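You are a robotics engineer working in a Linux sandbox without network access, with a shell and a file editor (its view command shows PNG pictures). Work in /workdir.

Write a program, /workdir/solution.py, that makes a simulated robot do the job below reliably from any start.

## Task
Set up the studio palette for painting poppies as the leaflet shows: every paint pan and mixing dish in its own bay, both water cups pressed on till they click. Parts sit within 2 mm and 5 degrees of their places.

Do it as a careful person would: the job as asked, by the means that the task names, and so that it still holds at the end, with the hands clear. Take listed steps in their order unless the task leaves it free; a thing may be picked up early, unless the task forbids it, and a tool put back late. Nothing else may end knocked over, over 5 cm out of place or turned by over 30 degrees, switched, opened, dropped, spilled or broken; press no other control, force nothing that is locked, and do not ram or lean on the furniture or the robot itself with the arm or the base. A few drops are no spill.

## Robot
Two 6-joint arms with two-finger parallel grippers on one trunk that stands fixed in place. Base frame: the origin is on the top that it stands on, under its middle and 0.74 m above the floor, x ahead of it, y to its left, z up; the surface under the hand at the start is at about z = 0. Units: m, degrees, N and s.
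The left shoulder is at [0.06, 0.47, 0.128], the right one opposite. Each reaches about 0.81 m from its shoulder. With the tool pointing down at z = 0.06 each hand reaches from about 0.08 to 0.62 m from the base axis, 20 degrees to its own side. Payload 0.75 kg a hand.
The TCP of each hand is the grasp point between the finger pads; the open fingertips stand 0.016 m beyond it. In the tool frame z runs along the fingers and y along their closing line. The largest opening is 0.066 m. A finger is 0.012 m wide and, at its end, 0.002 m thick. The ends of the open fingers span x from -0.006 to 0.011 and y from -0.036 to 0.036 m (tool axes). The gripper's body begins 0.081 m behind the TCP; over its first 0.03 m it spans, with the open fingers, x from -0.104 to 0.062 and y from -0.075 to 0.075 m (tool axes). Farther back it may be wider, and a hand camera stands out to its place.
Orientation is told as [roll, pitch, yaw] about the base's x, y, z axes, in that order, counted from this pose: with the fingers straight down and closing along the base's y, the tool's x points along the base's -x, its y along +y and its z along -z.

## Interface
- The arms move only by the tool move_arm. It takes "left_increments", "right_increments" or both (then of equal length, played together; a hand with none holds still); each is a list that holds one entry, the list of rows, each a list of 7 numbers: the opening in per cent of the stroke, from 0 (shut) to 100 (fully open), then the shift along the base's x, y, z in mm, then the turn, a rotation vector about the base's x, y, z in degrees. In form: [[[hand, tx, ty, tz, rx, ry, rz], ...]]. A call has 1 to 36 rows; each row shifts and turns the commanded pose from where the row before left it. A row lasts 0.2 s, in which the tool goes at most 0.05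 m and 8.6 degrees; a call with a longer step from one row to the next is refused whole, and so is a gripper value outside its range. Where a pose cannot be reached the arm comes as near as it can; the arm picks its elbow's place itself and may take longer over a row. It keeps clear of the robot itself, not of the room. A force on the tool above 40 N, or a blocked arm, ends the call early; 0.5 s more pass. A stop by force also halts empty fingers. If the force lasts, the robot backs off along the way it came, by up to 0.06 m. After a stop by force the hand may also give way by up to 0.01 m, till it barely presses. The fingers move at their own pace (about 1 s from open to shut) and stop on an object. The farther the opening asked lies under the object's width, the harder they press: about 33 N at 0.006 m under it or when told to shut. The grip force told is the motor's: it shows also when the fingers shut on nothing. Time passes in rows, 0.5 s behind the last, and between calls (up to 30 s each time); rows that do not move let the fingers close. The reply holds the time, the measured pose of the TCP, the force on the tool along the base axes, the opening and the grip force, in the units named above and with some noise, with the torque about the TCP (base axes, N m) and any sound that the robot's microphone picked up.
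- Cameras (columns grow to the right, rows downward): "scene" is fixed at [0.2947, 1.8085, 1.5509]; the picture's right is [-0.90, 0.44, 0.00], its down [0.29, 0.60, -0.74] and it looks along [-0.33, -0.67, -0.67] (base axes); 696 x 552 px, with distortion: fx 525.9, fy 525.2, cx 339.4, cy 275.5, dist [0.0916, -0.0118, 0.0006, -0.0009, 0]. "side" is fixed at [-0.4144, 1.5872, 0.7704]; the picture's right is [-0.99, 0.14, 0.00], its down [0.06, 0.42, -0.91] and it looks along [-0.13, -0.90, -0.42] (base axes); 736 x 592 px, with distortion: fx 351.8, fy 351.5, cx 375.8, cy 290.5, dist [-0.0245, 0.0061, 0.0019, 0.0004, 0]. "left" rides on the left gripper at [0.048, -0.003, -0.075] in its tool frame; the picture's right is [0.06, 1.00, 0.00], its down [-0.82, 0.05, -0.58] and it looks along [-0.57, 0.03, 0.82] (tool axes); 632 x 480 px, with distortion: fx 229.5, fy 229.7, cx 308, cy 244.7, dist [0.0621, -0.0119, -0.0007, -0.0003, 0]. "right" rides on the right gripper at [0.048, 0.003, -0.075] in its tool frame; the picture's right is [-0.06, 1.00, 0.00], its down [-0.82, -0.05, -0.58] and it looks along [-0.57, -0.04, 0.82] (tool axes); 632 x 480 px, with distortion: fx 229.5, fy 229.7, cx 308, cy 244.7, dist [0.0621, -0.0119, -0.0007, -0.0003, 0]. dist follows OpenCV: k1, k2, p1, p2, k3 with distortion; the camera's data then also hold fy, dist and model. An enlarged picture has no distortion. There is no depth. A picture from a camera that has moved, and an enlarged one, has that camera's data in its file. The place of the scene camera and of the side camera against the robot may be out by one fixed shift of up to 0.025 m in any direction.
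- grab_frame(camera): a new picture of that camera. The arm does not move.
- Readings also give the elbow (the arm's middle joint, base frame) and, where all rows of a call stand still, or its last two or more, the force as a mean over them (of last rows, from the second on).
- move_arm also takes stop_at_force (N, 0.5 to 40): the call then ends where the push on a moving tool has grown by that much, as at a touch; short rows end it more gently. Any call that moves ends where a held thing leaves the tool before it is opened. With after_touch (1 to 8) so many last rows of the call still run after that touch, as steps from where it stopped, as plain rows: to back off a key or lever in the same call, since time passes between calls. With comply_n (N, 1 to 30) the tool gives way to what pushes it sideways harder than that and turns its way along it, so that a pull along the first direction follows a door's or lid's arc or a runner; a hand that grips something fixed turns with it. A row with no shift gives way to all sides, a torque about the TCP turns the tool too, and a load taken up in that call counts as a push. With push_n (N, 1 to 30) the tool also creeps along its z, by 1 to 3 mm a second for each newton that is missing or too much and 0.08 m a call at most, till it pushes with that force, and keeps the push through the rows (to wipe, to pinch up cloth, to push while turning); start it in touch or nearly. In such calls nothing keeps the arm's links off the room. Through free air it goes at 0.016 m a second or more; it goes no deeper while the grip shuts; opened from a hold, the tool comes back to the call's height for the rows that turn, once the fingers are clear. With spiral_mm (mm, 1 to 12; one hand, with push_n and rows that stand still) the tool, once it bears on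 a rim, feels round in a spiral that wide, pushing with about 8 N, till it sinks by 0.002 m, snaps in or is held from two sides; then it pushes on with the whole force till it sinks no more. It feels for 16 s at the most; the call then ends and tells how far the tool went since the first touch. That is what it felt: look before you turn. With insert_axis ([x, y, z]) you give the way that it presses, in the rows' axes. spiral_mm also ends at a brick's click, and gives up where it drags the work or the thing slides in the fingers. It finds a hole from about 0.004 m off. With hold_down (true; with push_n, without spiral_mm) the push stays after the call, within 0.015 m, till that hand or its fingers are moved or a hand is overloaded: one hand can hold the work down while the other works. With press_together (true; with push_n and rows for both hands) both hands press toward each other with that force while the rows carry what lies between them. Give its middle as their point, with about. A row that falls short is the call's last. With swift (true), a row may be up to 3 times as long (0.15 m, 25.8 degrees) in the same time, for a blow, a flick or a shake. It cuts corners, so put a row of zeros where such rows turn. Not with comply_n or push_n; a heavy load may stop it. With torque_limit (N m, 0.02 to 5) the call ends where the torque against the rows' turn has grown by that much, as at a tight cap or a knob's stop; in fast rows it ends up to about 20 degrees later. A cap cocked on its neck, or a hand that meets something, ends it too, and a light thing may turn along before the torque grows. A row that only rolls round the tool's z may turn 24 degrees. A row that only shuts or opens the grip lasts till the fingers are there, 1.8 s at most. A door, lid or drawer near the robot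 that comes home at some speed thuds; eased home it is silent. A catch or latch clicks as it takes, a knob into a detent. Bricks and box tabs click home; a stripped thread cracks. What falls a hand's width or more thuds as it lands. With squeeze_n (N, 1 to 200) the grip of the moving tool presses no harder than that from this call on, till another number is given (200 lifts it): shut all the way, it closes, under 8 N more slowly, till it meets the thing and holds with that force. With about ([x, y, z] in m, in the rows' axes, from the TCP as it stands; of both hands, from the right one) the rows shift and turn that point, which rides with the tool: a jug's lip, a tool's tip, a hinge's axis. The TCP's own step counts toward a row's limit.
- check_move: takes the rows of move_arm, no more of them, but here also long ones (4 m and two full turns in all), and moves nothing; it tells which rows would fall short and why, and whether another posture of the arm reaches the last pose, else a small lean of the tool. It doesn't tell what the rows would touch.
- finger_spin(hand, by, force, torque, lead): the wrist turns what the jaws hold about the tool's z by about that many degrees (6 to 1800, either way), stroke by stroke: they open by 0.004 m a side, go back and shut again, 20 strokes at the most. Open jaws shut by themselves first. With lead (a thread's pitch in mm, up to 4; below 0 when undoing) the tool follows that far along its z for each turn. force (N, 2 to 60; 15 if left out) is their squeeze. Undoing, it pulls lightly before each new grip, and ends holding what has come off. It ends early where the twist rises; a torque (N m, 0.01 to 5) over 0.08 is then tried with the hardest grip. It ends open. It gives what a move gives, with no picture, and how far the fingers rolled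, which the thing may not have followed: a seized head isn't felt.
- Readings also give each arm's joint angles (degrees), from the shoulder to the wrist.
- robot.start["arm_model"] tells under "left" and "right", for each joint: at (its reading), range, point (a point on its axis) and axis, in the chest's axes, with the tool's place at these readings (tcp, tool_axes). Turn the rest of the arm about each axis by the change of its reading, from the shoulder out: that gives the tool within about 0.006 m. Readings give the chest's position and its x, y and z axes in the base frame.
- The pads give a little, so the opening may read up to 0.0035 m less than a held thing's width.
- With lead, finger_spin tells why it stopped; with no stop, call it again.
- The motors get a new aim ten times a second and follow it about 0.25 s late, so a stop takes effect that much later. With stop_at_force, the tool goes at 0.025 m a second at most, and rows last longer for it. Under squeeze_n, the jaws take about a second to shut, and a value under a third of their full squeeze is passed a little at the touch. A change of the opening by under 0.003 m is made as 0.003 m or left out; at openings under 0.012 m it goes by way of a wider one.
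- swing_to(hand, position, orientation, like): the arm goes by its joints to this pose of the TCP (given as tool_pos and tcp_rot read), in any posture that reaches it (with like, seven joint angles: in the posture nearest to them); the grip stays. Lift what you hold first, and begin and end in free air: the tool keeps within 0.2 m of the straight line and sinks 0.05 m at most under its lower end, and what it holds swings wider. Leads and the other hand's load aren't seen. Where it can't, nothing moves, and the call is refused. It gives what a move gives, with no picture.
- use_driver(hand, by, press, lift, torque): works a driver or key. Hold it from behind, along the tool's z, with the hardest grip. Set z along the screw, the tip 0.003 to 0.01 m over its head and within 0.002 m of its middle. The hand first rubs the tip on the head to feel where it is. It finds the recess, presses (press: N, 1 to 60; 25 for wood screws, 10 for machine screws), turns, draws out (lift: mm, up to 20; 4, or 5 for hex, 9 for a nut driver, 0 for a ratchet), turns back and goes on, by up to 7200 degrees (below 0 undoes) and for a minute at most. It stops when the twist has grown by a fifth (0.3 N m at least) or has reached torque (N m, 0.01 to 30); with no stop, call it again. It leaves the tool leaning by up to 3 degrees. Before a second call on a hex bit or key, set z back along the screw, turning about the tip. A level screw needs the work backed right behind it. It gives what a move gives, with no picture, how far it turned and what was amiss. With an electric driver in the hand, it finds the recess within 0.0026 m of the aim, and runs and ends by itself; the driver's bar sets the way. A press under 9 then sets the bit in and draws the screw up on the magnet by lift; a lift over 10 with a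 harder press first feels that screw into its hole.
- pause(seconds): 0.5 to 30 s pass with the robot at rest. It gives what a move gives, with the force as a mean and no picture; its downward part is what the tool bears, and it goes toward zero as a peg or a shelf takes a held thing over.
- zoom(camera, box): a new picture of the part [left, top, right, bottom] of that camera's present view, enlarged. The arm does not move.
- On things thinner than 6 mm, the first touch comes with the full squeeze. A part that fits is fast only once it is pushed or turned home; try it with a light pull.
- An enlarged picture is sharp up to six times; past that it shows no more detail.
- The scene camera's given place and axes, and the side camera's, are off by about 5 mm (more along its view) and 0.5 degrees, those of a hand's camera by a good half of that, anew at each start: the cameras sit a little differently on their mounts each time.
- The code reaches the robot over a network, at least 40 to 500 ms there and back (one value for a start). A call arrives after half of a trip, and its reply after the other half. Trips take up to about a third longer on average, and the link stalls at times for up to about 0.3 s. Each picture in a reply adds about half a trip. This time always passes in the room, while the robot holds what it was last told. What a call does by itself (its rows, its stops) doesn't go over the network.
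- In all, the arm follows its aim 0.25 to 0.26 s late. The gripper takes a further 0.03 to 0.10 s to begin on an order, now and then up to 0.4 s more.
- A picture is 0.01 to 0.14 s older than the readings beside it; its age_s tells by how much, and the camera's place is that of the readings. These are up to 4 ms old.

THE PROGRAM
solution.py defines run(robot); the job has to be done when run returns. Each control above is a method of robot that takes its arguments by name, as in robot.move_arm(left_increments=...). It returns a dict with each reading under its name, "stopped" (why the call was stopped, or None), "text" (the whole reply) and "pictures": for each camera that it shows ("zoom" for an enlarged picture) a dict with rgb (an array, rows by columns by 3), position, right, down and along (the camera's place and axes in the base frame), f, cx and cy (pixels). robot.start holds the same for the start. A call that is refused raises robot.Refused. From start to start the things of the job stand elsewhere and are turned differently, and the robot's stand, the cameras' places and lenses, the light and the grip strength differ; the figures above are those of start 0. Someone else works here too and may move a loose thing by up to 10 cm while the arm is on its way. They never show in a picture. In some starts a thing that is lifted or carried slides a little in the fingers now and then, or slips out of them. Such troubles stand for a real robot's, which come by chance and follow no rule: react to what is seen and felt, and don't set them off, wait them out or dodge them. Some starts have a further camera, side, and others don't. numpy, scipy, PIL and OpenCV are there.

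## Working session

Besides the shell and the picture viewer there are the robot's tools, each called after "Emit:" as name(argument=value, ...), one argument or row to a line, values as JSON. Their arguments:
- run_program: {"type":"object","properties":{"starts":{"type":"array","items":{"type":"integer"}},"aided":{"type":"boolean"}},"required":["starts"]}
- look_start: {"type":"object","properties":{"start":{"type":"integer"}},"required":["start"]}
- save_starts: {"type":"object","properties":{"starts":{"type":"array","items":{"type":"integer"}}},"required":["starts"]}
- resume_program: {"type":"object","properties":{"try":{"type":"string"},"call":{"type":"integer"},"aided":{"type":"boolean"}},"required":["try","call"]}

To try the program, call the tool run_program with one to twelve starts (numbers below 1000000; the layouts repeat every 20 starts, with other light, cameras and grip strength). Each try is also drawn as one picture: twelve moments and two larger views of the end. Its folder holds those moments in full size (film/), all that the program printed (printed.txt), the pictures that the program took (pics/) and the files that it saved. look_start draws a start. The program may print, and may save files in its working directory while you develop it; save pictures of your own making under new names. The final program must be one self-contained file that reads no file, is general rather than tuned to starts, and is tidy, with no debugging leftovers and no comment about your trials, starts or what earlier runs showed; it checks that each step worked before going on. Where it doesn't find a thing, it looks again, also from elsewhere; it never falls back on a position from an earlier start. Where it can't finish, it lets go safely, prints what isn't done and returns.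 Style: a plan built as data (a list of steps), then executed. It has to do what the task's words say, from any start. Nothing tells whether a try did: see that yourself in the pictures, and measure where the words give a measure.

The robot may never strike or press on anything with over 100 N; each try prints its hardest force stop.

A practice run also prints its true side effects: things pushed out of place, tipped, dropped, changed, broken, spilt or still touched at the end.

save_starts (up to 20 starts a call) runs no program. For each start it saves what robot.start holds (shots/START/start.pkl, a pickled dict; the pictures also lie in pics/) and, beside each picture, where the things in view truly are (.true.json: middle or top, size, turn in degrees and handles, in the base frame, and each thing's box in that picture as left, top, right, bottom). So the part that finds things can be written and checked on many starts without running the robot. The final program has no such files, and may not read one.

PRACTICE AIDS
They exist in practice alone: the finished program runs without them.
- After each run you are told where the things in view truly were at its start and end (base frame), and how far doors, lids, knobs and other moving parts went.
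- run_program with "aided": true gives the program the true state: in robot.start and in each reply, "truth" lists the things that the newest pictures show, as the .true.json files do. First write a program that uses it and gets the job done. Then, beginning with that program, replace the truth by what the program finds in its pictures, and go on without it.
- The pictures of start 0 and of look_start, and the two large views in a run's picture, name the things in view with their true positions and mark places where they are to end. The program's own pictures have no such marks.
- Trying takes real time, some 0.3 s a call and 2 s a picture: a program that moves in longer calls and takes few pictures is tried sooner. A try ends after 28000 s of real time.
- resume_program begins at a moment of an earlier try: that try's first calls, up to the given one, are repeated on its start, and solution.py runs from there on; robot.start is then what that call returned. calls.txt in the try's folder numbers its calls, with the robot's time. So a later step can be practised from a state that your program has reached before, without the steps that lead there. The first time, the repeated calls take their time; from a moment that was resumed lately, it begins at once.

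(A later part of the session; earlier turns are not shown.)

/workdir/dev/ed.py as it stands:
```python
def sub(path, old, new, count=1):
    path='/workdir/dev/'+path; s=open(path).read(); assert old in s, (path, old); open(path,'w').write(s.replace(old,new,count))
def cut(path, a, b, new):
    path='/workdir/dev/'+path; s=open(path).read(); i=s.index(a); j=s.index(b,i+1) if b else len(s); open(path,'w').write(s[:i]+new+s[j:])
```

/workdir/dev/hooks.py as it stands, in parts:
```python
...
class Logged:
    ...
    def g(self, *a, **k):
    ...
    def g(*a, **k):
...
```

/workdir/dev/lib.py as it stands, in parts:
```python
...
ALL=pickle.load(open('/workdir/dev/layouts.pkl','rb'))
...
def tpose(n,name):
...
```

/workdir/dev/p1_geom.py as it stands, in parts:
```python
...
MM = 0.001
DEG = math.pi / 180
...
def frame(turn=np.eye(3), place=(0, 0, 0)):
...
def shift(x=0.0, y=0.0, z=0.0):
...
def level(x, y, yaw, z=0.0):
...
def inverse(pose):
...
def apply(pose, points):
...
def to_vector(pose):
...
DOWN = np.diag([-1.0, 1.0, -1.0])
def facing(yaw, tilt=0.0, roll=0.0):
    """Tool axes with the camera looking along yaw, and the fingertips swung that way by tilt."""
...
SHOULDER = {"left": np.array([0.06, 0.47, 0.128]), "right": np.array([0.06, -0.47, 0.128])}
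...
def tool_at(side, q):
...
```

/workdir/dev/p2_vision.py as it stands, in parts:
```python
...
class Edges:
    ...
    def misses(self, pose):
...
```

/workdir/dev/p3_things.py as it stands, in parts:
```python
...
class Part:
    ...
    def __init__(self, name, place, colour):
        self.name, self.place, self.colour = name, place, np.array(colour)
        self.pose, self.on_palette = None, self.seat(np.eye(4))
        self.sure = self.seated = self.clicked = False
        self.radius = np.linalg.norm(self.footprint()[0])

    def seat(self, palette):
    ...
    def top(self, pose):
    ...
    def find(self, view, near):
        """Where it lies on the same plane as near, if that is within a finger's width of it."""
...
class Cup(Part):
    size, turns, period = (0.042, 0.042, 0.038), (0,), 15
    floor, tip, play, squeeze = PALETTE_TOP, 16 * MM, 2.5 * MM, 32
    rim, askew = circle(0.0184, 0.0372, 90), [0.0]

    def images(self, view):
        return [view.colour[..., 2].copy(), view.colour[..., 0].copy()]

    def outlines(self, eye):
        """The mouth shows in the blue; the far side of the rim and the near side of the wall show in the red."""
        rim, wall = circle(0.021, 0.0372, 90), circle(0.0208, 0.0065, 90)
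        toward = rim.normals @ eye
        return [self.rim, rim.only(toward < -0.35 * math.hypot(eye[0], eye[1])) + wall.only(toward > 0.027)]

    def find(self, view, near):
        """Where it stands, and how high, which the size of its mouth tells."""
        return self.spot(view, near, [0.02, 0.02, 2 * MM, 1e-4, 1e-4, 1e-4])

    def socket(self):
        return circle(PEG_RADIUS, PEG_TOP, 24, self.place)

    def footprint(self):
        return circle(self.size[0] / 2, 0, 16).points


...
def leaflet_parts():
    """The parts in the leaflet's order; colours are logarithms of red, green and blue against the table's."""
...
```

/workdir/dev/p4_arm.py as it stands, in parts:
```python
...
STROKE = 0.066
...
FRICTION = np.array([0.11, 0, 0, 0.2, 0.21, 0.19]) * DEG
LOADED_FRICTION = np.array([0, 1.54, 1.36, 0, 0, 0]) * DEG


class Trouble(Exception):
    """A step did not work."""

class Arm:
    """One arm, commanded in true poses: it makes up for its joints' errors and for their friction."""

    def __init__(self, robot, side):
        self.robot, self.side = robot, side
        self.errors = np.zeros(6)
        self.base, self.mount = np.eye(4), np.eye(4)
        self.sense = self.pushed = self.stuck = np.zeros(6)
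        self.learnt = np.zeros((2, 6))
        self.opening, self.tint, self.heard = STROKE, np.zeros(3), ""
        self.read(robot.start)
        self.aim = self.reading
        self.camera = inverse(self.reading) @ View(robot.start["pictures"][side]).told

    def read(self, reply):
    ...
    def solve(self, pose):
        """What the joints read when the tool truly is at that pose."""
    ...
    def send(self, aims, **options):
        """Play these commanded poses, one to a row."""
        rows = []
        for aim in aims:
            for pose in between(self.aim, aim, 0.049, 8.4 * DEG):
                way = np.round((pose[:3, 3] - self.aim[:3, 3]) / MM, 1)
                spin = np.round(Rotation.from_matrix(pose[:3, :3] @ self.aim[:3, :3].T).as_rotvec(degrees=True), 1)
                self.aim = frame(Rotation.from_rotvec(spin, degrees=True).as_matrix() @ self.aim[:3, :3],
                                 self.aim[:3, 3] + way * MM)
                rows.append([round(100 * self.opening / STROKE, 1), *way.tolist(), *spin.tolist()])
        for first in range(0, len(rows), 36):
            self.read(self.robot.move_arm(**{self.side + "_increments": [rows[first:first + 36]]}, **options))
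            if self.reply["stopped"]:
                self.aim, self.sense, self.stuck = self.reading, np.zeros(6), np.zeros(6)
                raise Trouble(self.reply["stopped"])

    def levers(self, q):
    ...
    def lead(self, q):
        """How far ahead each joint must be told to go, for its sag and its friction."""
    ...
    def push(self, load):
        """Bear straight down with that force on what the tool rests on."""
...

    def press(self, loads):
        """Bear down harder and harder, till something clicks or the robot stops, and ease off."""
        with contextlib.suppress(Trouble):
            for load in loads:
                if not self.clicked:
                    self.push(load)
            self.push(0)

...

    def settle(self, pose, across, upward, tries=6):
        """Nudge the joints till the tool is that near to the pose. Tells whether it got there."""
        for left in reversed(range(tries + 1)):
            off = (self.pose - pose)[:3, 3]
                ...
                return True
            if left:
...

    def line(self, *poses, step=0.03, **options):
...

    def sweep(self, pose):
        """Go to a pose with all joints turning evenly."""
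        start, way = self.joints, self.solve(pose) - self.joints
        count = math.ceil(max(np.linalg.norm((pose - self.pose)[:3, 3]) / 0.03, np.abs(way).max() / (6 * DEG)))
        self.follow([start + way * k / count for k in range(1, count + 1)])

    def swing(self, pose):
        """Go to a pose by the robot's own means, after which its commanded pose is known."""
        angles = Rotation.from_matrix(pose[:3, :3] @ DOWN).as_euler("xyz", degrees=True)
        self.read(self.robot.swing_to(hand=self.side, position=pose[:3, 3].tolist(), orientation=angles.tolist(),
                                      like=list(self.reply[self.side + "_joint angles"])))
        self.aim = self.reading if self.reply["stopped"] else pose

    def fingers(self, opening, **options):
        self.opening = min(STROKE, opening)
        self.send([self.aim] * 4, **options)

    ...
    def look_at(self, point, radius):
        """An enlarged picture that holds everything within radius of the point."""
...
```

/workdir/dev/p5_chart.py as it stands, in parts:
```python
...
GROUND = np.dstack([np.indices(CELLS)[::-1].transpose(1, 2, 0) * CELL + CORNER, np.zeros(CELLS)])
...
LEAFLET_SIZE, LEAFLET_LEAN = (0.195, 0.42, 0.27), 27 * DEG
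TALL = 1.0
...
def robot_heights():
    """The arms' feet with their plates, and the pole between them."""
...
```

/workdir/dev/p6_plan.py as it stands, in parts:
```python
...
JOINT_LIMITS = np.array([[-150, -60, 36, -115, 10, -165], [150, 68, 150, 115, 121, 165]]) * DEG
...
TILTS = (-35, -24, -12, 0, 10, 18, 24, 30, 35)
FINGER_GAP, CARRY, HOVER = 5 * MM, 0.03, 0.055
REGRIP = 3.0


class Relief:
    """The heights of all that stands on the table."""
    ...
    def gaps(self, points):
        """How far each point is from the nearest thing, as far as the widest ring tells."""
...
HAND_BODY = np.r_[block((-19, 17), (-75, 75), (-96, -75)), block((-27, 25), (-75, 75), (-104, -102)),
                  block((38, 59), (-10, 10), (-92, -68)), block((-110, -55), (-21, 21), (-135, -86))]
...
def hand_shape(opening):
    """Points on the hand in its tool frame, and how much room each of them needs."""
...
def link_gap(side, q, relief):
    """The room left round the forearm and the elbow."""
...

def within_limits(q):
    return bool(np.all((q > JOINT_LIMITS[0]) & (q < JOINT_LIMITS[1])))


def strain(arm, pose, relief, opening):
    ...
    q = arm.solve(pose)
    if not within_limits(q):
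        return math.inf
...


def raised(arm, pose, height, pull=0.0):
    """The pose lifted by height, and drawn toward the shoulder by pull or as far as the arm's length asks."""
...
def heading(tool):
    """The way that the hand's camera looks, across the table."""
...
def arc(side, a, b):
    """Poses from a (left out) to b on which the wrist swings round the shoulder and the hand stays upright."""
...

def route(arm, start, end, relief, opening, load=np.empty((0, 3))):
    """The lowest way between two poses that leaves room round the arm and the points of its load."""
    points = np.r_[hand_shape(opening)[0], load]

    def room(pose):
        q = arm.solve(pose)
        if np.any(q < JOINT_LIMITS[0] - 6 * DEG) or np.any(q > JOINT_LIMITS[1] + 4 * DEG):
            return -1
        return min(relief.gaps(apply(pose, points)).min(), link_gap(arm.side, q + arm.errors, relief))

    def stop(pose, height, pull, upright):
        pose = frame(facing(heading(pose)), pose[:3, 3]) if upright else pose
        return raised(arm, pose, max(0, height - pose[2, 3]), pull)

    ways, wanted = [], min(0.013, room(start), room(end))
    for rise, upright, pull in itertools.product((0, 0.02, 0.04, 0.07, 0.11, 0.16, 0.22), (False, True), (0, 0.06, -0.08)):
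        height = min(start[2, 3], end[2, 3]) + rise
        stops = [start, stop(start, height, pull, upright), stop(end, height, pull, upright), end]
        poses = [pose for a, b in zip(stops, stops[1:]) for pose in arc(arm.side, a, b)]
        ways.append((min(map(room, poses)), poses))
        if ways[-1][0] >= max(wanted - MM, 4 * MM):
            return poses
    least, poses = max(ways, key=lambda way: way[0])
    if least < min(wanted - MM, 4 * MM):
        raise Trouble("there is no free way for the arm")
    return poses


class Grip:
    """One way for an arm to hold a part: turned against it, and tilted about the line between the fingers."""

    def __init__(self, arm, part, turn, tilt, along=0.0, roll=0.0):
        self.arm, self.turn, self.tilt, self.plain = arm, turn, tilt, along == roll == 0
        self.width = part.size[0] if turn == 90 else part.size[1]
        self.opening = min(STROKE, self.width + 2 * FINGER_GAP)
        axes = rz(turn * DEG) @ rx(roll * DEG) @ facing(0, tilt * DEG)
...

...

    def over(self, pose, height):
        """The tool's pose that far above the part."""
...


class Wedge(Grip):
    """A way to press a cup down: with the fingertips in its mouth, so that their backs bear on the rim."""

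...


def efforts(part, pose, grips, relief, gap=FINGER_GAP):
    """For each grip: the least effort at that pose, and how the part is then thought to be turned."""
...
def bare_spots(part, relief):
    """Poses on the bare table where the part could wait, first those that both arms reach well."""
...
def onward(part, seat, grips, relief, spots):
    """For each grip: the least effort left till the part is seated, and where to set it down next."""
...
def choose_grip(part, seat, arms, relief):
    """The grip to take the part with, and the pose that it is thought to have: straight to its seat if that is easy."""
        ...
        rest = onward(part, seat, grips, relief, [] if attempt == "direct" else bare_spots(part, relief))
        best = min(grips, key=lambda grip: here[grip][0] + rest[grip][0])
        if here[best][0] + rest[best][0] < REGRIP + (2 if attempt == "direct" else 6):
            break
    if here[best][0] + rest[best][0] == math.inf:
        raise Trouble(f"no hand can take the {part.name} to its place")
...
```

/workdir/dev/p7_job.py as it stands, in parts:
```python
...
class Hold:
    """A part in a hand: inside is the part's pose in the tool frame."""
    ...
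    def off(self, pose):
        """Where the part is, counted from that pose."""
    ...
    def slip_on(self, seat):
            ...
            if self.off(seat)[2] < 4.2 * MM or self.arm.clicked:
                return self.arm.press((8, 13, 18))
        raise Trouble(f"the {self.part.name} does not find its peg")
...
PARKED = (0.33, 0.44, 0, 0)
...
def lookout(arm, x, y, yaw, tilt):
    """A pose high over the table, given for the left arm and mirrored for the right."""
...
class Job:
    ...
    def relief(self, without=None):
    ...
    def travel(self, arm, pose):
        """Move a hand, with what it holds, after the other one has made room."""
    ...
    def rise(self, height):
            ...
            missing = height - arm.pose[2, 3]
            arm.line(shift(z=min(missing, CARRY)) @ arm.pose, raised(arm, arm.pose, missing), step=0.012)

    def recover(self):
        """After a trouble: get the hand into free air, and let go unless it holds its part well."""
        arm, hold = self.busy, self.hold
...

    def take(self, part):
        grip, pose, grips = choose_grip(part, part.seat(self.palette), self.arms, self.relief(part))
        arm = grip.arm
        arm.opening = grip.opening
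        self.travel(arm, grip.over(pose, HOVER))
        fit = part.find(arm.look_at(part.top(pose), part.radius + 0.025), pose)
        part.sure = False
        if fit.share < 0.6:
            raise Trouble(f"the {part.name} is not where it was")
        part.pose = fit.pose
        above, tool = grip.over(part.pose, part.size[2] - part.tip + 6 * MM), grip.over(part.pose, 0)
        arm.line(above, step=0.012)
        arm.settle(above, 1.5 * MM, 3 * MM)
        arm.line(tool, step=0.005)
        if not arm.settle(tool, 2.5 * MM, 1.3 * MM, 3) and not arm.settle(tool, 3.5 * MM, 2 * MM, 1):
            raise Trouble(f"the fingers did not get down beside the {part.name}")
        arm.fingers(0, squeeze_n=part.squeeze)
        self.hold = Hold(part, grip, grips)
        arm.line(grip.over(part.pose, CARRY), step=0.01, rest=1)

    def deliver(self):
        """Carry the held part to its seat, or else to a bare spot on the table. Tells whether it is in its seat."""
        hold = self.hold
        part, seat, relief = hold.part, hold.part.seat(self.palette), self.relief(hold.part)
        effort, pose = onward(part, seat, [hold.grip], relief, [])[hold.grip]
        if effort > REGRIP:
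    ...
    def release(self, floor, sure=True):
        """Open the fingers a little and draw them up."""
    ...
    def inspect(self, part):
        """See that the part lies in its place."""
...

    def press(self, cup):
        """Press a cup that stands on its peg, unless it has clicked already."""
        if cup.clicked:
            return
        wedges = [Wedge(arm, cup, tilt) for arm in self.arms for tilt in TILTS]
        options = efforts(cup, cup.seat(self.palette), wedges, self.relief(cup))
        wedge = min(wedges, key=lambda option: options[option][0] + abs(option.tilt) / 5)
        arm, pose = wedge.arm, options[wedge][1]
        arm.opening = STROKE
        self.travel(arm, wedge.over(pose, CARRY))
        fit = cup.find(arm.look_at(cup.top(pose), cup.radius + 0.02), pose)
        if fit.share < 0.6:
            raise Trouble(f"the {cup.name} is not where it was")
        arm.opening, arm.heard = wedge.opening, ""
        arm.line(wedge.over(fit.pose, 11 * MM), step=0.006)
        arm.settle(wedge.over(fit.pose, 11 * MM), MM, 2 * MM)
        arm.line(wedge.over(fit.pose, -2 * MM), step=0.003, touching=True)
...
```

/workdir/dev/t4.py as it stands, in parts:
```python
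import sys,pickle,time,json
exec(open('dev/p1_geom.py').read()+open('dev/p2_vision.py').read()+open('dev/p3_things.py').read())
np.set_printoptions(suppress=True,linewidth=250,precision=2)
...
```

```bash
cd /workdir; python3 - <<'E'
exec(open('/workdir/dev/ed.py').read())
# --- arm: stops, falling short, pace
sub('p4_arm.py','''LOADED_FRICTION = np.array([0, 1.54, 1.36, 0, 0, 0]) * DEG
''','''LOADED_FRICTION = np.array([0, 1.54, 1.36, 0, 0, 0]) * DEG
PACE = np.array([3.5, 2, 3, 7, 7, 7]) * DEG
LOADS = (8, 13, 18, 22, 26, 30, 34)
''')
sub('p4_arm.py','''        self.aim = self.reading
        self.camera''','''        self.aim, self.astray = self.reading, True
        self.camera''')
sub('p4_arm.py','''        """Play these commanded poses, one to a row."""''','''        """Play these commanded poses, one to a row. A call that ends early or short leaves the aim astray."""''')
sub('p4_arm.py','''            if self.reply["stopped"]:
                self.aim, self.sense, self.stuck = self.reading, np.zeros(6), np.zeros(6)
                raise Trouble(self.reply["stopped"])
''','''            if self.reply["stopped"] or any("out of reach" in key for key in self.reply):
                self.astray, self.sense, self.stuck = True, np.zeros(6), np.zeros(6)
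                self.aim = tool_at(self.side, self.joints + self.lead(self.joints))
                raise Trouble(self.reply["stopped"] or "the arm fell short")
''')
cut('p4_arm.py','    def press(self, loads):','    def settle(','''    def press(self):
        """Bear down harder and harder, till something clicks or the robot stops, and ease off."""
        with contextlib.suppress(Trouble):
            for load in LOADS:
                if not self.clicked:
                    self.push(load)
            self.push(0)

    def follow(self, path, rest=2, touching=False):
        """Run through joint readings. A move that touches nothing teaches how the joints lag."""
        start = last = self.joints
        aims, stuck = [], self.stuck
        for q in paced([start, *path]):
            self.sense, last = np.clip(self.sense + (q - last) / (0.08 * DEG), -1, 1), q
            stuck = stuck * (np.abs(self.sense) == 1) * (self.sense * self.pushed > 0)
            extra = stuck * np.exp(-(np.abs(q - start) / (0.8 * DEG)) ** 2)
            aims.append(tool_at(self.side, q + self.lead(q) + extra))
        self.send(aims + aims[-1:] * rest)
        miss = np.clip(last - self.joints + extra, -0.6 * DEG, 0.6 * DEG) * (np.abs(self.sense) == 1)
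        miss *= not (touching or self.astray)
        lesson = 0.2 * miss * (np.abs(self.joints - start) > 0.5 * DEG)
        self.learnt += lesson * [self.sense > 0, self.sense < 0]
        self.stuck, self.pushed = miss - lesson, self.sense

''')
sub('p4_arm.py','''class Arm:
''','''def paced(path):
    """The path of joint angles, without its start, in steps that the joints follow closely."""
    return [q for a, b in zip(path, path[1:])
            for q in np.linspace(a, b, 1 + max(1, math.ceil(np.max(np.abs(b - a) / PACE))))[1:]]


class Arm:
''')
cut('p4_arm.py','    def sweep(self, pose):','    def fingers(','''    def sweep(self, pose):
        """Go to a pose with all joints turning evenly."""
        self.follow([self.solve(pose)])

    def swing(self, pose):
        """Go to a pose by the robot's own means, after which its commanded pose is known."""
        angles = Rotation.from_matrix(pose[:3, :3] @ DOWN).as_euler("xyz", degrees=True)
        self.read(self.robot.swing_to(hand=self.side, position=pose[:3, 3].tolist(), orientation=angles.tolist(),
                                      like=list(self.reply[self.side + "_joint angles"])))
        if self.reply["stopped"]:
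            self.aim = self.reading
            raise Trouble(self.reply["stopped"])
        self.aim, self.astray = pose, False

''')
# --- planner
sub('p6_plan.py','''def within_limits(q):
    return bool(np.all((q > JOINT_LIMITS[0]) & (q < JOINT_LIMITS[1])))
''','''def within_limits(side, q, give=0.0):
    """Whether the joints can take these readings, and the robot lets the hand come that close to the arm's foot."""
    x, y, z = (apply(tool_at(side, q), HAND_BODY) - SHOULDER[side] * [1, 1, 0]).T
    return bool(np.all(q > JOINT_LIMITS[0] - give * 5 * DEG) and np.all(q < JOINT_LIMITS[1] + give * 4 * DEG)
                and np.all(np.hypot(x, y) > np.interp(z, (0.085, 0.125), (0.117, 0.077)) - give * 3 * MM))
''')
sub('p6_plan.py','if not within_limits(q):','if not within_limits(arm.side, q):')
sub('p6_plan.py','FINGER_GAP, CARRY, HOVER = 5 * MM, 0.03, 0.055','FINGER_GAP, CARRY, HOVER, ROOM = 5 * MM, 0.03, 0.055, 0.022')
cut('p6_plan.py','def route(','class Grip:','''def route(arm, start, end, relief, opening, load=np.empty((0, 3))):
    """The simplest way between two poses that leaves room round the arm and the points of its load."""
    points = np.r_[hand_shape(opening)[0], load]

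    def room(pose):
        q = arm.solve(pose)
        if not within_limits(arm.side, q, give=1):
            return -0.01
        return min(relief.gaps(apply(pose, points)).min(), link_gap(arm.side, q + arm.errors, relief))

    def share(pose):
        """Of the room that is wanted, which is less near the ends if there is less at the ends."""
        wanted = min(ROOM, *(least + 0.25 * np.linalg.norm(to_vector(inverse(other) @ pose) * ([1] * 3 + [0.05] * 3))
                             for other, least in ends))
        return (room(pose) + 0.011) / (wanted + 0.009)

    def stop(pose, height, pull, upright):
        pose = frame(facing(heading(pose)), pose[:3, 3]) if upright else pose
        return raised(arm, pose, max(0, height - pose[2, 3]), pull)

    ways, ends = [], [(pose, max(room(pose), -0.008)) for pose in (start, end)]
    for rise, upright, pull in DETOURS:
        height = min(start[2, 3], end[2, 3]) + rise
        stops = [start, stop(start, height, pull, upright), stop(end, height, pull, upright), end]
        poses = [pose for a, b in zip(stops, stops[1:]) for pose in arc(arm.side, a, b)]
        ways.append((min(map(share, poses)), poses))
        if ways[-1][0] >= 1:
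            return poses
    least, poses = max(ways, key=lambda way: way[0])
    if least < 0.5:
        raise Trouble("there is no free way for the arm")
    return poses


''')
sub('p6_plan.py','REGRIP = 3.0\n','''REGRIP = 3.0
DETOURS = sorted(itertools.product((0, 0.012, 0.025, 0.045, 0.07, 0.11, 0.16, 0.22), (False, True), (0, 0.06, -0.08)),
                 key=lambda way: way[0] + 0.04 * way[1] + abs(way[2]))
''')
cut('p6_plan.py','class Wedge(Grip):','def efforts(','')
sub('p6_plan.py','''    def over(self, pose, height):''','''    def resembles(self, other):
        return self.arm is other.arm and self.turn == other.turn and abs(self.tilt - other.tilt) < 8

    def over(self, pose, height):''')
sub('p6_plan.py','''        best = min(grips, key=lambda grip: here[grip][0] + rest[grip][0])
        if here[best][0] + rest[best][0] < REGRIP + (2 if attempt == "direct" else 6):
            break
    if here[best][0] + rest[best][0] == math.inf:''','''        total = {grip: here[grip][0] + rest[grip][0] + 2 * sum(map(grip.resembles, part.misses)) for grip in grips}
        best = min(grips, key=total.get)
        if total[best] < REGRIP + (2 if attempt == "direct" else 6):
            break
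    if total[best] == math.inf:''')
sub('p3_things.py','''self.sure = self.seated = self.clicked = False
''','''self.sure = self.seated = self.clicked = False
        self.misses = []
''')
sub('p3_things.py','16 * MM, 2.5 * MM, 32','16 * MM, 2.5 * MM, 200')
# --- job
sub('p7_job.py','return self.arm.press((8, 13, 18))','return self.arm.press()')
sub('p7_job.py','''            arm.line(shift(z=min(missing, CARRY)) @ arm.pose, raised(arm, arm.pose, missing), step=0.012)
''','''            arm.line(shift(z=min(missing, CARRY)) @ arm.pose, raised(arm, arm.pose, missing), step=0.012)
        if arm and arm.astray:
            arm.swing(arm.aim)
''')
cut('p7_job.py','    def take(self, part):','    def deliver(self):','''    def take(self, part):
        self.grasp(part, *choose_grip(part, part.seat(self.palette), self.arms, self.relief(part)))
        self.busy.line(self.hold.grip.over(part.pose, CARRY), step=0.01, rest=1)

    def grasp(self, part, grip, pose, grips):
        """Look at the part from above, where it is thought to have that pose, and close the fingers on it."""
        arm = grip.arm
        arm.opening = grip.opening
        self.travel(arm, grip.over(pose, HOVER))
        fit = part.find(arm.look_at(part.top(pose), part.radius + 0.025), pose)
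        part.sure = False
        if fit.share < 0.6:
            raise Trouble(f"the {part.name} is not where it was")
        part.pose = fit.pose
        part.misses.append(grip)
        above, tool = grip.over(part.pose, part.size[2] - part.tip + 6 * MM), grip.over(part.pose, 0)
        arm.line(above, step=0.012)
        arm.settle(above, 1.5 * MM, 3 * MM)
        arm.line(tool, step=0.005)
        if not arm.settle(tool, 2.5 * MM, 1.3 * MM, 3) and not arm.settle(tool, 3.5 * MM, 2 * MM, 1):
            raise Trouble(f"the fingers did not get down beside the {part.name}")
        arm.fingers(0, squeeze_n=part.squeeze)
        self.hold, part.misses = Hold(part, grip, grips), []

''')
cut('p7_job.py','    def press(self, cup):',None,'''    def press(self, cup):
        """Take hold of a cup that stands on its peg and press it, unless it has clicked already."""
        if cup.clicked:
            return
        grips = [Grip(arm, cup, 0, tilt) for arm in self.arms for tilt in TILTS]
        options = efforts(cup, cup.seat(self.palette), grips, self.relief(cup))
        grip = min(grips, key=lambda option: options[option][0] + abs(option.tilt) / 10
                   + 2 * sum(map(option.resembles, cup.misses)))
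        self.grasp(cup, grip, options[grip][1], grips)
        grip.arm.press()
        self.release(cup.floor)
        self.inspect(cup)
        if not cup.clicked:
            cup.misses.append(grip)
            raise Trouble(f"the {cup.name} does not click")
''')
E
sh dev/build.sh dev/hooks.py; cat dev/offline.py
```

```text
exec(open('/workdir/dev/lib.py').read())
class FakeArm(Arm):
    def __init__(s,side): s.side=side; s.errors=np.zeros(6); s.base=np.eye(4)
def posts():
    h=np.zeros(CELLS,np.float32)
    for c,r,z in POSTS+[(SHOULDER['left'][:2],.115,.012),(SHOULDER['right'][:2],.115,.012),(np.zeros(2),.055,.03)]:
        m=np.linalg.norm(GROUND[...,:2]-c,axis=2)<r; h[m]=np.maximum(h[m],z)
    return h
def wedge(h,L):
    x,y,_=np.moveaxis(apply(inverse(L),GROUND),-1,0); u=(x>0)&(x<.195)&(abs(y)<.212); h[u]=np.minimum(x[u]/math.tan(LEAFLET_LEAN),.27)+MM
def world(n):
    FIX=pickle.load(open('/workdir/dev/fixed.pkl','rb')); T=ALL[n]; parts=leaflet_parts(); pal=tpose(n,'studio')
    h=posts()
    if f'012_start{n}' in FIX: h=np.maximum(h,FIX[f'012_start{n}'][0])
    else:
        wedge(h,tpose(n,'palette leaf')@level(0,-.0965,math.pi/2)); h[GROUND[...,1]<-.6]=TALL; h[GROUND[...,0]>.75]=TALL
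    cups=sorted([level(*t['centre'][:2],0) for t in T if 'cup' in t['name']],key=lambda P:P[1,3]); cp=sorted(parts[-2:],key=lambda p:p.seat(pal)[1,3])
    for p in parts[:-2]: p.pose=tpose(n,p.name.split()[0])
    for p,P in zip(cp,cups): p.pose=P
    return h,pal,parts
def relief_of(h,pal,parts,without):
    h=np.maximum(h,palette_area(pal)*np.float32(PALETTE_TOP))
    for p in parts:
        if isinstance(p,Cup): h=np.maximum(h,area(p.seat(pal),circle(PEG_RADIUS,0,8).points)*np.float32(PEG_TOP))
        if p is not without: h=np.maximum(h,area(p.pose,p.footprint())*np.float32(p.top(p.pose)[2]))
    return Relief(h)
def park(side): return frame(facing(0),(.33,.44 if side=='left' else -.44,.3))
if __name__=='__main__':
  arms=[FakeArm('left'),FakeArm('right')]
  for n in map(int,sys.argv[1:]):
    h,pal,parts=world(n); t0=time.time(); out=[]; at={a:park(a.side) for a in arms}; last=None
    for p in parts:
        o=''
        for k in range(5):
            R=relief_of(h,pal,parts,p)
            try: g,src,dst,tot=choose_grip(p,p.seat(pal),arms,R)
            except Trouble: o+='FAIL'; p.pose=p.seat(pal); break
            a=g.arm; o+=f'{a.side[0].upper()}{g.tilt}'+('n' if g.width<.03 else '')+('' if g.plain else '*')+f'[{tot:.0f}]'
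            try:
                Rp=relief_of(h,pal,parts,None)
                if last not in (None,a): route(last,at[last],park(last.side),Rp,.046); at[last]=park(last.side)
                route(a,at[a],raised(a,src@g.tool,HOVER),Rp,g.opening)
                w=route(a,shift(z=CARRY)@src@g.tool,shift(z=CARRY)@dst@g.tool,R,g.width,apply(inverse(g.tool),p.footprint()))
                top=max((P@inverse(g.tool))[2,3] for P in w)
                if top>.08: o+=f'^{top*100:.0f}'
            except Trouble:
                o+='NOWAY'; tb=sys.exc_info()[2]; f=tb.tb_next.tb_frame.f_locals; print(tb.tb_lineno,f['wanted'],[round(w[0]/MM) for w in f['ways']])
            p.pose=dst; at[a]=raised(a,p.pose@g.tool,HOVER); last=a
            if p.pose[2,3]>0: break
        out.append(o)
    print(n,f'{time.time()-t0:.0f}s',' '.join(out),flush=True)
```

```bash
cd /workdir; cat > dev/offline.py <<'E'
exec(open('/workdir/dev/lib.py').read())
class FakeArm(Arm):
    def __init__(s,side): s.side=side; s.errors=np.zeros(6); s.base=np.eye(4); s.joints=s.solve(lookout(s,*PARKED)); s.opening=s.width=STROKE; s.astray=False; s.rows=0
    def follow(s,path,**k): s.rows+=len(paced([s.joints,*path])); s.joints=path[-1]; s.top=max(s.tool(q)[2,3] for q in path)
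def wedge(h,L):
    x,y,_=np.moveaxis(apply(inverse(L),GROUND),-1,0); u=(x>0)&(x<.195)&(abs(y)<.212); h[u]=np.minimum(x[u]/math.tan(LEAFLET_LEAN),.27)+MM
def world(n):
    job=Job.__new__(Job); job.arms=[FakeArm('right'),FakeArm('left')]; job.parts=parts=leaflet_parts(); job.busy=job.hold=None
    for f in sorted(glob.glob('/workdir/runs/*/log.pkl'))[::-1]:
        if int(f.split('start')[1].split('/')[0])%20==n and int(f.split('/')[-2][:3])>=18:
            F=[e for e in pickle.load(open(f,'rb')) if e['name']=='fixed']
            if F and all(p is not None for p in F[-1]['parts']):
                job.fixed,job.palette=F[-1]['fixed'].astype(np.float32),F[-1]['palette']
                for p,P in zip(parts,F[-1]['parts']): p.pose=P
                return job
    FIX=pickle.load(open('/workdir/dev/fixed.pkl','rb')); T=ALL[n]; job.palette=pal=tpose(n,'studio'); h=robot_heights()
    if f'012_start{n}' in FIX: h=np.maximum(h,FIX[f'012_start{n}'][0])
    else: wedge(h,tpose(n,'palette leaf')@level(0,-.0965,math.pi/2)); h[GROUND[...,1]<-.6]=TALL; h[GROUND[...,0]>.75]=TALL
    cups=sorted([level(*t['centre'][:2],0) for t in T if 'cup' in t['name']],key=lambda P:P[1,3]); cp=sorted(parts[-2:],key=lambda p:p.seat(pal)[1,3])
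    for p in parts[:-2]: p.pose=tpose(n,p.name.split()[0])
    for p,P in zip(cp,cups): p.pose=P
    job.fixed=h; return job
class FakeHold:
    def __init__(s,part,grip): s.part=part; s.inside=inverse(grip.tool)
if __name__=='__main__':
  for n in map(int,sys.argv[1:]):
    job=world(n); t0=time.process_time(); out=[]
    for p in job.parts:
        o=''
        for k in range(5):
            R=job.relief(p); seat=p.seat(job.palette)
            try: g,src,grips=choose_grip(p,seat,job.arms,R)
            except Trouble: o+='FAIL'; p.pose=seat; break
            a=g.arm; o+=f'{a.side[0].upper()}{g.tilt}'+('n' if g.width<.03 else '')+('' if g.plain else '*')
            e,dst=onward(p,seat,[g],R,[])[g]
            if e>REGRIP: e,dst=onward(p,seat,grips,R,bare_spots(p,R))[g]
            o+=f'[{e+efforts(p,p.pose,[g],R)[g][0]:.0f}]'
            try:
                a.opening=a.width=g.opening; job.travel(a,g.over(src,HOVER)); a.follow([a.solve(g.over(src,CARRY))]); a.opening=0; a.width=g.width; job.hold=FakeHold(p,g)
                job.travel(a,g.over(dst,CARRY)); top=a.top-g.tool[2,3]
                if top>.08: o+=f'^{top*100:.0f}'
            except Trouble: o+='NOWAY'
            p.pose=dst; job.hold=None; a.follow([a.solve(g.over(dst,HOVER))]); job.busy=a
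            if p.pose[2,3]>0: break
        out.append(o)
    print(n,f'{time.process_time()-t0:.0f}s',sum(a.rows for a in job.arms),' '.join(out),flush=True)
E
(python3 dev/offline.py 0 1 2 3 4 5 6 7 8 9 > v/o1.txt 2>&1 & python3 dev/offline.py 10 11 12 13 14 15 16 17 18 19 > v/o2.txt 2>&1; wait); cat v/o1.txt v/o2.txt
```

```text
0 11s 1205 R24n[2] L0[1] L0[1] R0[5]L0[1] L18[2] R0[1] R0[1] R0[1] L-12[2] R10[2] L0[1] R18[2] L-12[1] R18[1]
1 11s 1486 L-12n[2] L-24[3] L24[3] R-24[3] L0[6]R-12[2] R-24[2] L10[2] L0[1] R0[1] R0[1] L0[2]^10 R-12[2] R0[1] R30[2]
Traceback (most recent call last):
  File "/workdir/dev/offline.py", line 27, in <module>
    job=world(n); t0=time.process_time(); out=[]
  File "/workdir/dev/offline.py", line 17, in world
    if f'012_start{n}' in FIX: h=np.maximum(h,FIX[f'012_start{n}'][0])
                                 ~~~~~~~~~~^^^^^^^^^^^^^^^^^^^^^^^^^^^
ValueError: operands could not be broadcast together with shapes (801,421) (661,421) 
10 30s 1401 R-35[6] R30[4] L0[6]R-24[2] R-12[2] R10[2] R18[2] R-12[2] L10[2] L18[2] R0[1] L0*[9]L-12[2] R0[1]^10 L0[4]R0[1] R0[1]
Traceback (most recent call last):
  File "/workdir/dev/offline.py", line 27, in <module>
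    job=world(n); t0=time.process_time(); out=[]
  File "/workdir/dev/offline.py", line 17, in world
    if f'012_start{n}' in FIX: h=np.maximum(h,FIX[f'012_start{n}'][0])
                                 ~~~~~~~~~~^^^^^^^^^^^^^^^^^^^^^^^^^^^
ValueError: operands could not be broadcast together with shapes (801,421) (661,421) 
```

```bash
cd /workdir; sed -i "s/h=np.maximum(h,FIX\[f'012_start{n}'\]\[0\])/h=np.maximum(h,np.pad(FIX[f'012_start{n}'][0],((70,70),(0,0)),'edge'))/" dev/offline.py
(python3 dev/offline.py 2 3 4 5 6 7 8 9 > v/o1.txt 2>&1 & python3 dev/offline.py 11 12 13 14 15 16 17 18 19 > v/o2.txt 2>&1; wait); cat v/o1.txt v/o2.txt
```

```text
2 15s 1086 R0n[1] R18[2] L-12n[6]R0[1] R10[2] R0[1] R0[1] R0[1] R0[1] L0[5]R0[1] R0[1] R18[2] R-12[2] R0[1] R0[1]
3 7s 1188 R0n[1] R-12[2] L-12[2] L10[2] L10[2] R-12n[2] R0[1] L0[1] L0[1] R0[1] L0[2] R0[2] R0[1] R-12[1]
4 16s 1451 R0n[1] L0[1] L0[1] R30[3] L0[1] R0n[1] R0[1] L0n[5]R0[1] L0[5]R0[1] R0[1] L10[2]^10 R0[1] L10[1] R10[1]
5 11s 1451 R0n[5]L-12n[2] L-12[2] L24[2] R30[4] R24[3] R30[3] L10[2] L10[2] L10[2] R0[1] L0[1] R-12[2] L-35[3] R0[1]
6 9s 1358 R10n[2] L-12[2] L0[1] R-24[4] L0[1] R-12[2] R0[1] L0[1] L10[2] R0[1] L0[1] R0[2] L-12[1] R10[1]
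7 32s 1625 R-35[4] L-24[2] L-12[2] L10[2] L0[1] R0[5]L0[2] R0[5]L0[1] L0[1] L0[1] L0[1] L10[2] R10[5]L0[1] R-12[1] L-35*[9]^14L0[1]
8 8s 1270 L0n[1] L24[4] L-12[2] R-12[2]^10 L-24[3] R-12[2] R10[2] L0[1] L0[1] R0[1] L0[1] R0[1] R10[1] R0[1]
9 8s 1296 L30[3] L0[1] L0[2] R10[2] L18[2] R-24n[3] R10[2] L0[1] L0[1] R0[1] L0[1] R0[2] L-24[2] R0[1]
11 11s 1394 R0n[1] R0[1] R30[3] R0[2] L-12[2] R35n[3] R0[5]L0[2] L0[1] L0[1] R-24[3] L18[2] R-12[2] R0[1] L0[1]
12 21s 1550 R18[2] L0[5]R10[2] L-35[5] R0[1] R0[1] R0[5]L-12[2] L35[3] L0[1] L0[1] L0[1] L0[7]L-24[3] R10[2] R0[1] L0[1]
13 9s 1351 L24n[2] L18[2] L-24[2] R-24[2] L-35[5] R18[2] R-12[2] L0[1] L10[2] R0[1] L0[1] R10[2]^10 R0[1] R10[1]
14 18s 1568 R-35n[5] L-24[3] R18[4] R-12[2] L0n[6]R10[2] L10[2] R0[1] L-12[2] R0[1] R0[1] L-12[2] R0[3] L0[4]R0[1] R0[1]
15 12s 1385 R0[5]L0[1] L10[2] L18[2] R30[3] R-12[2] R18[2] R10[2] R0[1] L10[2] R0[1] L0[1] R0[1] L-35[3] R0[1]
16 13s 1504 R-35[3] L30[4]^10 L0[6]R18[2] R10[2] R30[3] R-12[2] R10[2] L-12[2] L18[2] R30[3] L-12[2] R0[1]^10 R0[1] L-35[3]
17 30s 1405 L30n[3] L-12[10]R24[6] L0n[7]R18[4] R-12[3] R0[3] R10[2] R-12n[5]R0[1] L18[2] R10[2] R0[1] R18[2] R0[1] R0[1] R0[1]
18 17s 1474 R0n[5]L-12n[2] L18[3] L24[4] R24[4] L0n[6]R-12[2] R-24[2] R-12[2] R10[2] L10[2] R0[1] L0[1] R10[2] R0[1] L30[2]
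19 12s 1357 R10n[2] R10[2] L30[3] R0[1] L18[2] R35n[4] R0[5]L0[1] L10[2] L0[1] R-24[2] L-12[2]^19 R0[1] R0[1] L0[1]
```

Emit:
run_program(
  starts=[44,57,59,41,42],
  aided=true,
)

```text
start 44: the program ran to its end; ended at 1148 s after 577 calls; force stops 0; side effects: none; picture: runs/024_start44/film.png
truly, at the start (base frame, m): studio palette middle [0.343, -0.036, 0.01], turned 8.0 degrees; scarlet paint pan middle [0.46, -0.331, 0.008], turned 166.0 degrees; rose paint pan middle [0.403, 0.145, 0.008], turned 113.0 degrees; sienna paint pan middle [0.48, 0.156, 0.008], turned 40.0 degrees; orange paint pan middle [0.163, -0.357, 0.008], turned 115.0 degrees; lemon paint pan middle [0.172, 0.273, 0.008], turned 89.0 degrees; grey paint pan middle [0.347, -0.297, 0.008], turned -74.0 degrees; ultramarine paint pan middle [0.361, -0.192, 0.008], turned 9.0 degrees; turquoise paint pan middle [0.279, 0.26, 0.008], turned -45.0 degrees; sap green paint pan middle [0.486, 0.263, 0.008], turned 171.0 degrees; violet paint pan middle [0.23, -0.311, 0.008], turned 71.0 degrees; plain mixing dish middle [0.599, 0.281, 0.008], turned 61.0 degrees; divided mixing dish middle [0.446, -0.239, 0.008], turned -5.0 degrees; clip-on water cup middle [0.238, 0.19, 0.019], turned 66.0 degrees; clip-on water cup middle [0.105, -0.181, 0.019], turned 61.0 degrees; palette leaflet middle [0.647, -0.059, 0.133], turned -90.0 degrees
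truly, at the end (base frame, m): studio palette middle [0.343, -0.037, 0.01], turned 9.0 degrees; scarlet paint pan middle [0.236, 0.01, 0.015], turned 9.0 degrees; rose paint pan middle [0.271, 0.015, 0.015], turned 9.0 degrees; sienna paint pan middle [0.306, 0.02, 0.015], turned 9.0 degrees; orange paint pan middle [0.343, 0.026, 0.015], turned -172.0 degrees; lemon paint pan middle [0.377, 0.032, 0.015], turned 9.0 degrees; grey paint pan middle [0.254, -0.113, 0.015], turned 9.0 degrees; ultramarine paint pan middle [0.29, -0.108, 0.015], turned 9.0 degrees; turquoise paint pan middle [0.326, -0.102, 0.015], turned 9.0 degrees; sap green paint pan middle [0.361, -0.096, 0.015], turned 9.0 degrees; violet paint pan middle [0.397, -0.091, 0.015], turned 8.0 degrees; plain mixing dish middle [0.272, -0.047, 0.015], turned 9.0 degrees; divided mixing dish middle [0.128, 0.001, 0.008], turned 179.0 degrees; clip-on water cup middle [0.238, 0.19, 0.019], turned 66.0 degrees; clip-on water cup middle [0.105, -0.181, 0.019], turned 61.0 degrees; medium poppy stem middle [0.446, 0.452, 0.076], turned -90.0 degrees
Trouble: the grey pan does not go into its bay
 217   SLID grey pan [-0.0 -0.3 -2.4 0.0 0.0 0.0] w 25.00
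 344 STOPPED stopped in row 28 (left hand): the held thing left the tool; the commanded pose is now the measured one [3.2 -11.1 1.1] [-0.8 -0.1 -2.0] None
Trouble: stopped in row 28 (left hand): the held thing left the tool; the commanded pose is now the measured one
Trouble: the plain dish does not go into its bay
 412   SLID plain dish [-0.5 -0.1 4.8 -0.1 -0.0 0.1] w 55.10
Trouble: the plain dish does not go into its bay
Trouble: the plain dish does not go into its bay
Trouble: the plain dish does not go into its bay
Trouble: the plain dish does not go into its bay
Not done: put the plain dish in its place; put the divided dish in its place; put the first water cup in its place; press the first water cup till it clicks; put the second water cup in its place; press the second water cup till it clicks
 541   SLID plain dish [-0.2 -0.3 1.5 -0.1 0.0 -0.0] w 55.10
Trouble: the plain dish does not go into its bay
 577 END seated 10 pics 134 t 1148.40 real 858.09 MB 473 cpu 79.57

start 57: the program ran to its end; ended at 1213 s after 510 calls; force stops 0; side effects: none; picture: runs/024_start57/film.png
truly, at the start (base frame, m): studio palette middle [0.444, -0.085, 0.01], turned -90.0 degrees; scarlet paint pan middle [0.2, -0.035, 0.008], turned -130.0 degrees; rose paint pan middle [0.504, 0.186, 0.008], turned 59.0 degrees; sienna paint pan middle [0.482, 0.313, 0.008], turned -166.0 degrees; orange paint pan middle [0.227, -0.22, 0.008], turned -61.0 degrees; lemon paint pan middle [0.185, -0.102, 0.008], turned -65.0 degrees; grey paint pan middle [0.295, -0.297, 0.008], turned 115.0 degrees; ultramarine paint pan middle [0.225, -0.455, 0.008], turned -80.0 degrees; turquoise paint pan middle [0.391, 0.154, 0.008], turned 96.0 degrees; sap green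 paint pan middle [0.284, -0.003, 0.008], turned -30.0 degrees; violet paint pan middle [0.536, -0.45, 0.008], turned 72.0 degrees; plain mixing dish middle [0.183, 0.146, 0.008], turned -99.0 degrees; divided mixing dish middle [0.401, -0.382, 0.008], turned 148.0 degrees; clip-on water cup middle [0.302, -0.071, 0.019], turned -24.0 degrees; clip-on water cup middle [0.184, -0.289, 0.019], turned -15.0 degrees; palette leaflet middle [0.642, -0.065, 0.133], turned -90.0 degrees
truly, at the end (base frame, m): studio palette middle [0.441, -0.086, 0.01], turned -91.0 degrees; scarlet paint pan middle [0.504, 0.012, 0.015], turned -90.0 degrees; rose paint pan middle [0.503, -0.024, 0.015], turned 89.0 degrees; sienna paint pan middle [0.503, -0.06, 0.015], turned -91.0 degrees; orange paint pan middle [0.503, -0.095, 0.015], turned 89.0 degrees; lemon paint pan middle [0.503, -0.131, 0.015], turned 90.0 degrees; grey paint pan middle [0.38, 0.014, 0.015], turned 89.0 degrees; ultramarine paint pan middle [0.379, -0.022, 0.015], turned -91.0 degrees; turquoise paint pan middle [0.379, -0.058, 0.015], turned -90.0 degrees; sap green paint pan middle [0.379, -0.094, 0.015], turned 90.0 degrees; violet paint pan middle [0.378, -0.13, 0.015], turned -90.0 degrees; plain mixing dish middle [0.441, -0.014, 0.015], turned -91.0 degrees; divided mixing dish middle [0.44, -0.103, 0.015], turned -91.0 degrees; clip-on water cup middle [0.48, -0.181, 0.032], turned 96.0 degrees; clip-on water cup middle [0.4, -0.18, 0.032], turned -46.0 degrees; long poppy stem middle [0.446, 0.486, 0.093], turned -90.0 degrees
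 118   SLID rose pan [1.7 -0.3 -1.4 0.0 -0.0 0.0] w 35.00
Trouble: the rose pan does not go into its bay
Trouble: the rose pan does not go into its bay
 150   SLID rose pan [0.2 0.2 1.1 0.1 -2.9 0.1] w 35.00
 163   SLID rose pan [1.6 -0.2 -1.3 0.1 -0.0 0.0] w 35.00
Trouble: the sienna pan is not where it was
 402   SLID plain dish [-1.2 0.1 -0.3 -0.0 -0.0 0.1] w 55.00
 510 END seated 14 pics 141 t 1213.20 real 840.25 MB 474 cpu 88.43

start 59: the program ran to its end; ended at 1079 s after 422 calls; force stops 0; side effects: none; picture: runs/024_start59/film.png
truly, at the start (base frame, m): studio palette middle [0.364, 0.007, 0.01], turned 179.0 degrees; scarlet paint pan middle [0.38, -0.35, 0.008], turned -173.0 degrees; rose paint pan middle [0.106, 0.106, 0.008], turned -109.0 degrees; sienna paint pan middle [0.395, 0.381, 0.008], turned 59.0 degrees; orange paint pan middle [0.421, -0.439, 0.008], turned 123.0 degrees; lemon paint pan middle [0.43, 0.142, 0.008], turned -130.0 degrees; grey paint pan middle [0.542, -0.258, 0.008], turned -114.0 degrees; ultramarine paint pan middle [0.256, -0.295, 0.008], turned -121.0 degrees; turquoise paint pan middle [0.24, 0.277, 0.008], turned 37.0 degrees; sap green paint pan middle [0.366, 0.166, 0.008], turned 12.0 degrees; violet paint pan middle [0.367, -0.122, 0.008], turned 80.0 degrees; plain mixing dish middle [0.502, 0.384, 0.008], turned -3.0 degrees; divided mixing dish middle [0.33, -0.195, 0.008], turned -24.0 degrees; clip-on water cup middle [0.319, 0.273, 0.019], turned -133.0 degrees; clip-on water cup middle [0.425, -0.191, 0.019], turned -124.0 degrees; palette leaflet middle [0.631, 0.041, 0.133], turned -85.0 degrees
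truly, at the end (base frame, m): studio palette middle [0.364, 0.007, 0.01], turned 178.0 degrees; scarlet paint pan middle [0.461, -0.058, 0.015], turned 179.0 degrees; rose paint pan middle [0.426, -0.057, 0.015], turned 179.0 degrees; sienna paint pan middle [0.39, -0.056, 0.015], turned -1.0 degrees; orange paint pan middle [0.354, -0.055, 0.015], turned 179.0 degrees; lemon paint pan middle [0.318, -0.055, 0.015], turned 178.0 degrees; grey paint pan middle [0.465, 0.066, 0.015], turned -2.0 degrees; ultramarine paint pan middle [0.429, 0.067, 0.015], turned -2.0 degrees; turquoise paint pan middle [0.393, 0.068, 0.015], turned 179.0 degrees; sap green paint pan middle [0.357, 0.069, 0.015], turned 179.0 degrees; violet paint pan middle [0.321, 0.07, 0.015], turned 179.0 degrees; plain mixing dish middle [0.435, 0.004, 0.015], turned 178.0 degrees; divided mixing dish middle [0.347, 0.007, 0.015], turned 178.0 degrees; clip-on water cup middle [0.27, 0.049, 0.032], turned 120.0 degrees; clip-on water cup middle [0.268, -0.031, 0.032], turned 49.0 degrees; medium poppy stem middle [0.446, 0.452, 0.076], turned -90.0 degrees
Trouble: the lemon pan does not go into its bay
 188   SLID lemon pan [0.5 0.0 -2.5 0.1 -0.0 -0.0] w 35.00
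 305   SLID violet pan [0.0 -0.1 -1.7 0.0 0.0 -0.2] w 35.00
 422 END seated 14 pics 125 t 1078.80 real 714.83 MB 536 cpu 61.31

start 41: the program ran to its end; ended at 613 s after 209 calls; force stops 0; side effects: none; picture: runs/024_start41/film.png
truly, at the start (base frame, m): studio palette middle [0.432, -0.019, 0.01], turned -87.0 degrees; scarlet paint pan middle [0.209, -0.094, 0.008], turned 166.0 degrees; rose paint pan middle [0.476, 0.372, 0.008], turned -17.0 degrees; sienna paint pan middle [0.451, 0.17, 0.008], turned 7.0 degrees; orange paint pan middle [0.309, -0.221, 0.008], turned -81.0 degrees; lemon paint pan middle [0.373, 0.195, 0.008], turned -18.0 degrees; grey paint pan middle [0.127, -0.214, 0.008], turned 96.0 degrees; ultramarine paint pan middle [0.269, -0.072, 0.008], turned -38.0 degrees; turquoise paint pan middle [0.28, 0.01, 0.008], turned 20.0 degrees; sap green paint pan middle [0.22, 0.064, 0.008], turned -20.0 degrees; violet paint pan middle [0.288, -0.281, 0.008], turned -157.0 degrees; plain mixing dish middle [0.563, 0.298, 0.008], turned 14.0 degrees; divided mixing dish middle [0.316, -0.398, 0.008], turned -3.0 degrees; clip-on water cup middle [0.165, 0.179, 0.019], turned -143.0 degrees; clip-on water cup middle [0.475, -0.25, 0.019], turned -4.0 degrees; palette leaflet middle [0.642, -0.015, 0.133], turned -90.0 degrees
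truly, at the end (base frame, m): studio palette middle [0.431, -0.018, 0.01], turned -87.0 degrees; scarlet paint pan middle [0.488, 0.084, 0.015], turned -87.0 degrees; rose paint pan middle [0.49, 0.048, 0.015], turned 93.0 degrees; sienna paint pan middle [0.492, 0.012, 0.015], turned -87.0 degrees; orange paint pan middle [0.494, -0.024, 0.015], turned 93.0 degrees; lemon paint pan middle [0.496, -0.06, 0.015], turned -87.0 degrees; grey paint pan middle [0.127, -0.214, 0.008], turned 96.0 degrees; ultramarine paint pan middle [0.269, -0.072, 0.008], turned -38.0 degrees; turquoise paint pan middle [0.28, 0.01, 0.008], turned 20.0 degrees; sap green paint pan middle [0.22, 0.064, 0.008], turned -20.0 degrees; violet paint pan middle [0.288, -0.281, 0.008], turned -157.0 degrees; plain mixing dish middle [0.563, 0.298, 0.008], turned 14.0 degrees; divided mixing dish middle [0.316, -0.398, 0.008], turned -3.0 degrees; clip-on water cup middle [0.165, 0.179, 0.019], turned -143.0 degrees; clip-on water cup middle [0.475, -0.25, 0.019], turned -4.0 degrees; medium poppy stem middle [0.446, 0.452, 0.076], turned -90.0 degrees
Trouble: the orange pan is not where it was
Trouble: no hand can take the grey pan to its place
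Trouble: no hand can take the grey pan to its place
Trouble: no hand can take the grey pan to its place
Trouble: no hand can take the grey pan to its place
Trouble: no hand can take the grey pan to its place
Trouble: no hand can take the grey pan to its place
Not done: put the grey pan in its place; put the ultramarine pan in its place; put the turquoise pan in its place; put the sap green pan in its place; put the violet pan in its place; put the plain dish in its place; put the divided dish in its place; put the first water cup in its place; press the first water cup till it clicks; put the second water cup in its place; press the second water cup till it clicks
 209 END seated 5 pics 74 t 612.80 real 432.18 MB 536 cpu 76.06

start 42: the program ran to its end; ended at 947 s after 430 calls; force stops 0; side effects: none; picture: runs/024_start42/film.png
truly, at the start (base frame, m): studio palette middle [0.425, -0.256, 0.01], turned -92.0 degrees; scarlet paint pan middle [0.184, -0.313, 0.008], turned 74.0 degrees; rose paint pan middle [0.165, 0.128, 0.008], turned 117.0 degrees; sienna paint pan middle [0.519, 0.07, 0.008], turned 72.0 degrees; orange paint pan middle [0.283, -0.486, 0.008], turned 42.0 degrees; lemon paint pan middle [0.395, -0.088, 0.008], turned 128.0 degrees; grey paint pan middle [0.295, -0.26, 0.008], turned -150.0 degrees; ultramarine paint pan middle [0.437, -0.479, 0.008], turned -162.0 degrees; turquoise paint pan middle [0.29, -0.095, 0.008], turned 43.0 degrees; sap green paint pan middle [0.266, 0.204, 0.008], turned -179.0 degrees; violet paint pan middle [0.571, -0.497, 0.008], turned 87.0 degrees; plain mixing dish middle [0.418, 0.031, 0.008], turned 59.0 degrees; divided mixing dish middle [0.173, -0.595, 0.008],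 turned 179.0 degrees; clip-on water cup middle [0.202, -0.121, 0.019], turned -12.0 degrees; clip-on water cup middle [0.286, -0.408, 0.019], turned -43.0 degrees; medium poppy stem middle [0.446, 0.252, 0.076], turned -90.0 degrees
truly, at the end (base frame, m): studio palette middle [0.426, -0.256, 0.01], turned -92.0 degrees; scarlet paint pan middle [0.492, -0.159, 0.015], turned 88.0 degrees; rose paint pan middle [0.49, -0.195, 0.015], turned 88.0 degrees; sienna paint pan middle [0.489, -0.231, 0.015], turned 88.0 degrees; orange paint pan middle [0.487, -0.267, 0.015], turned 88.0 degrees; lemon paint pan middle [0.486, -0.303, 0.015], turned -92.0 degrees; grey paint pan middle [0.368, -0.154, 0.015], turned 88.0 degrees; ultramarine paint pan middle [0.366, -0.19, 0.015], turned 88.0 degrees; turquoise paint pan middle [0.365, -0.226, 0.015], turned -92.0 degrees; sap green paint pan middle [0.363, -0.262, 0.015], turned 88.0 degrees; violet paint pan middle [0.362, -0.298, 0.015], turned 88.0 degrees; plain mixing dish middle [0.429, -0.184, 0.015], turned -92.0 degrees; divided mixing dish middle [0.425, -0.273, 0.015], turned -92.0 degrees; clip-on water cup middle [0.382, -0.349, 0.032], turned -31.0 degrees; clip-on water cup middle [0.462, -0.352, 0.032], turned 149.0 degrees; long poppy stem middle [0.446, 0.336, 0.093], turned -90.0 degrees
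 430 END seated 14 pics 124 t 946.70 real 695.95 MB 469 cpu 63.64
```

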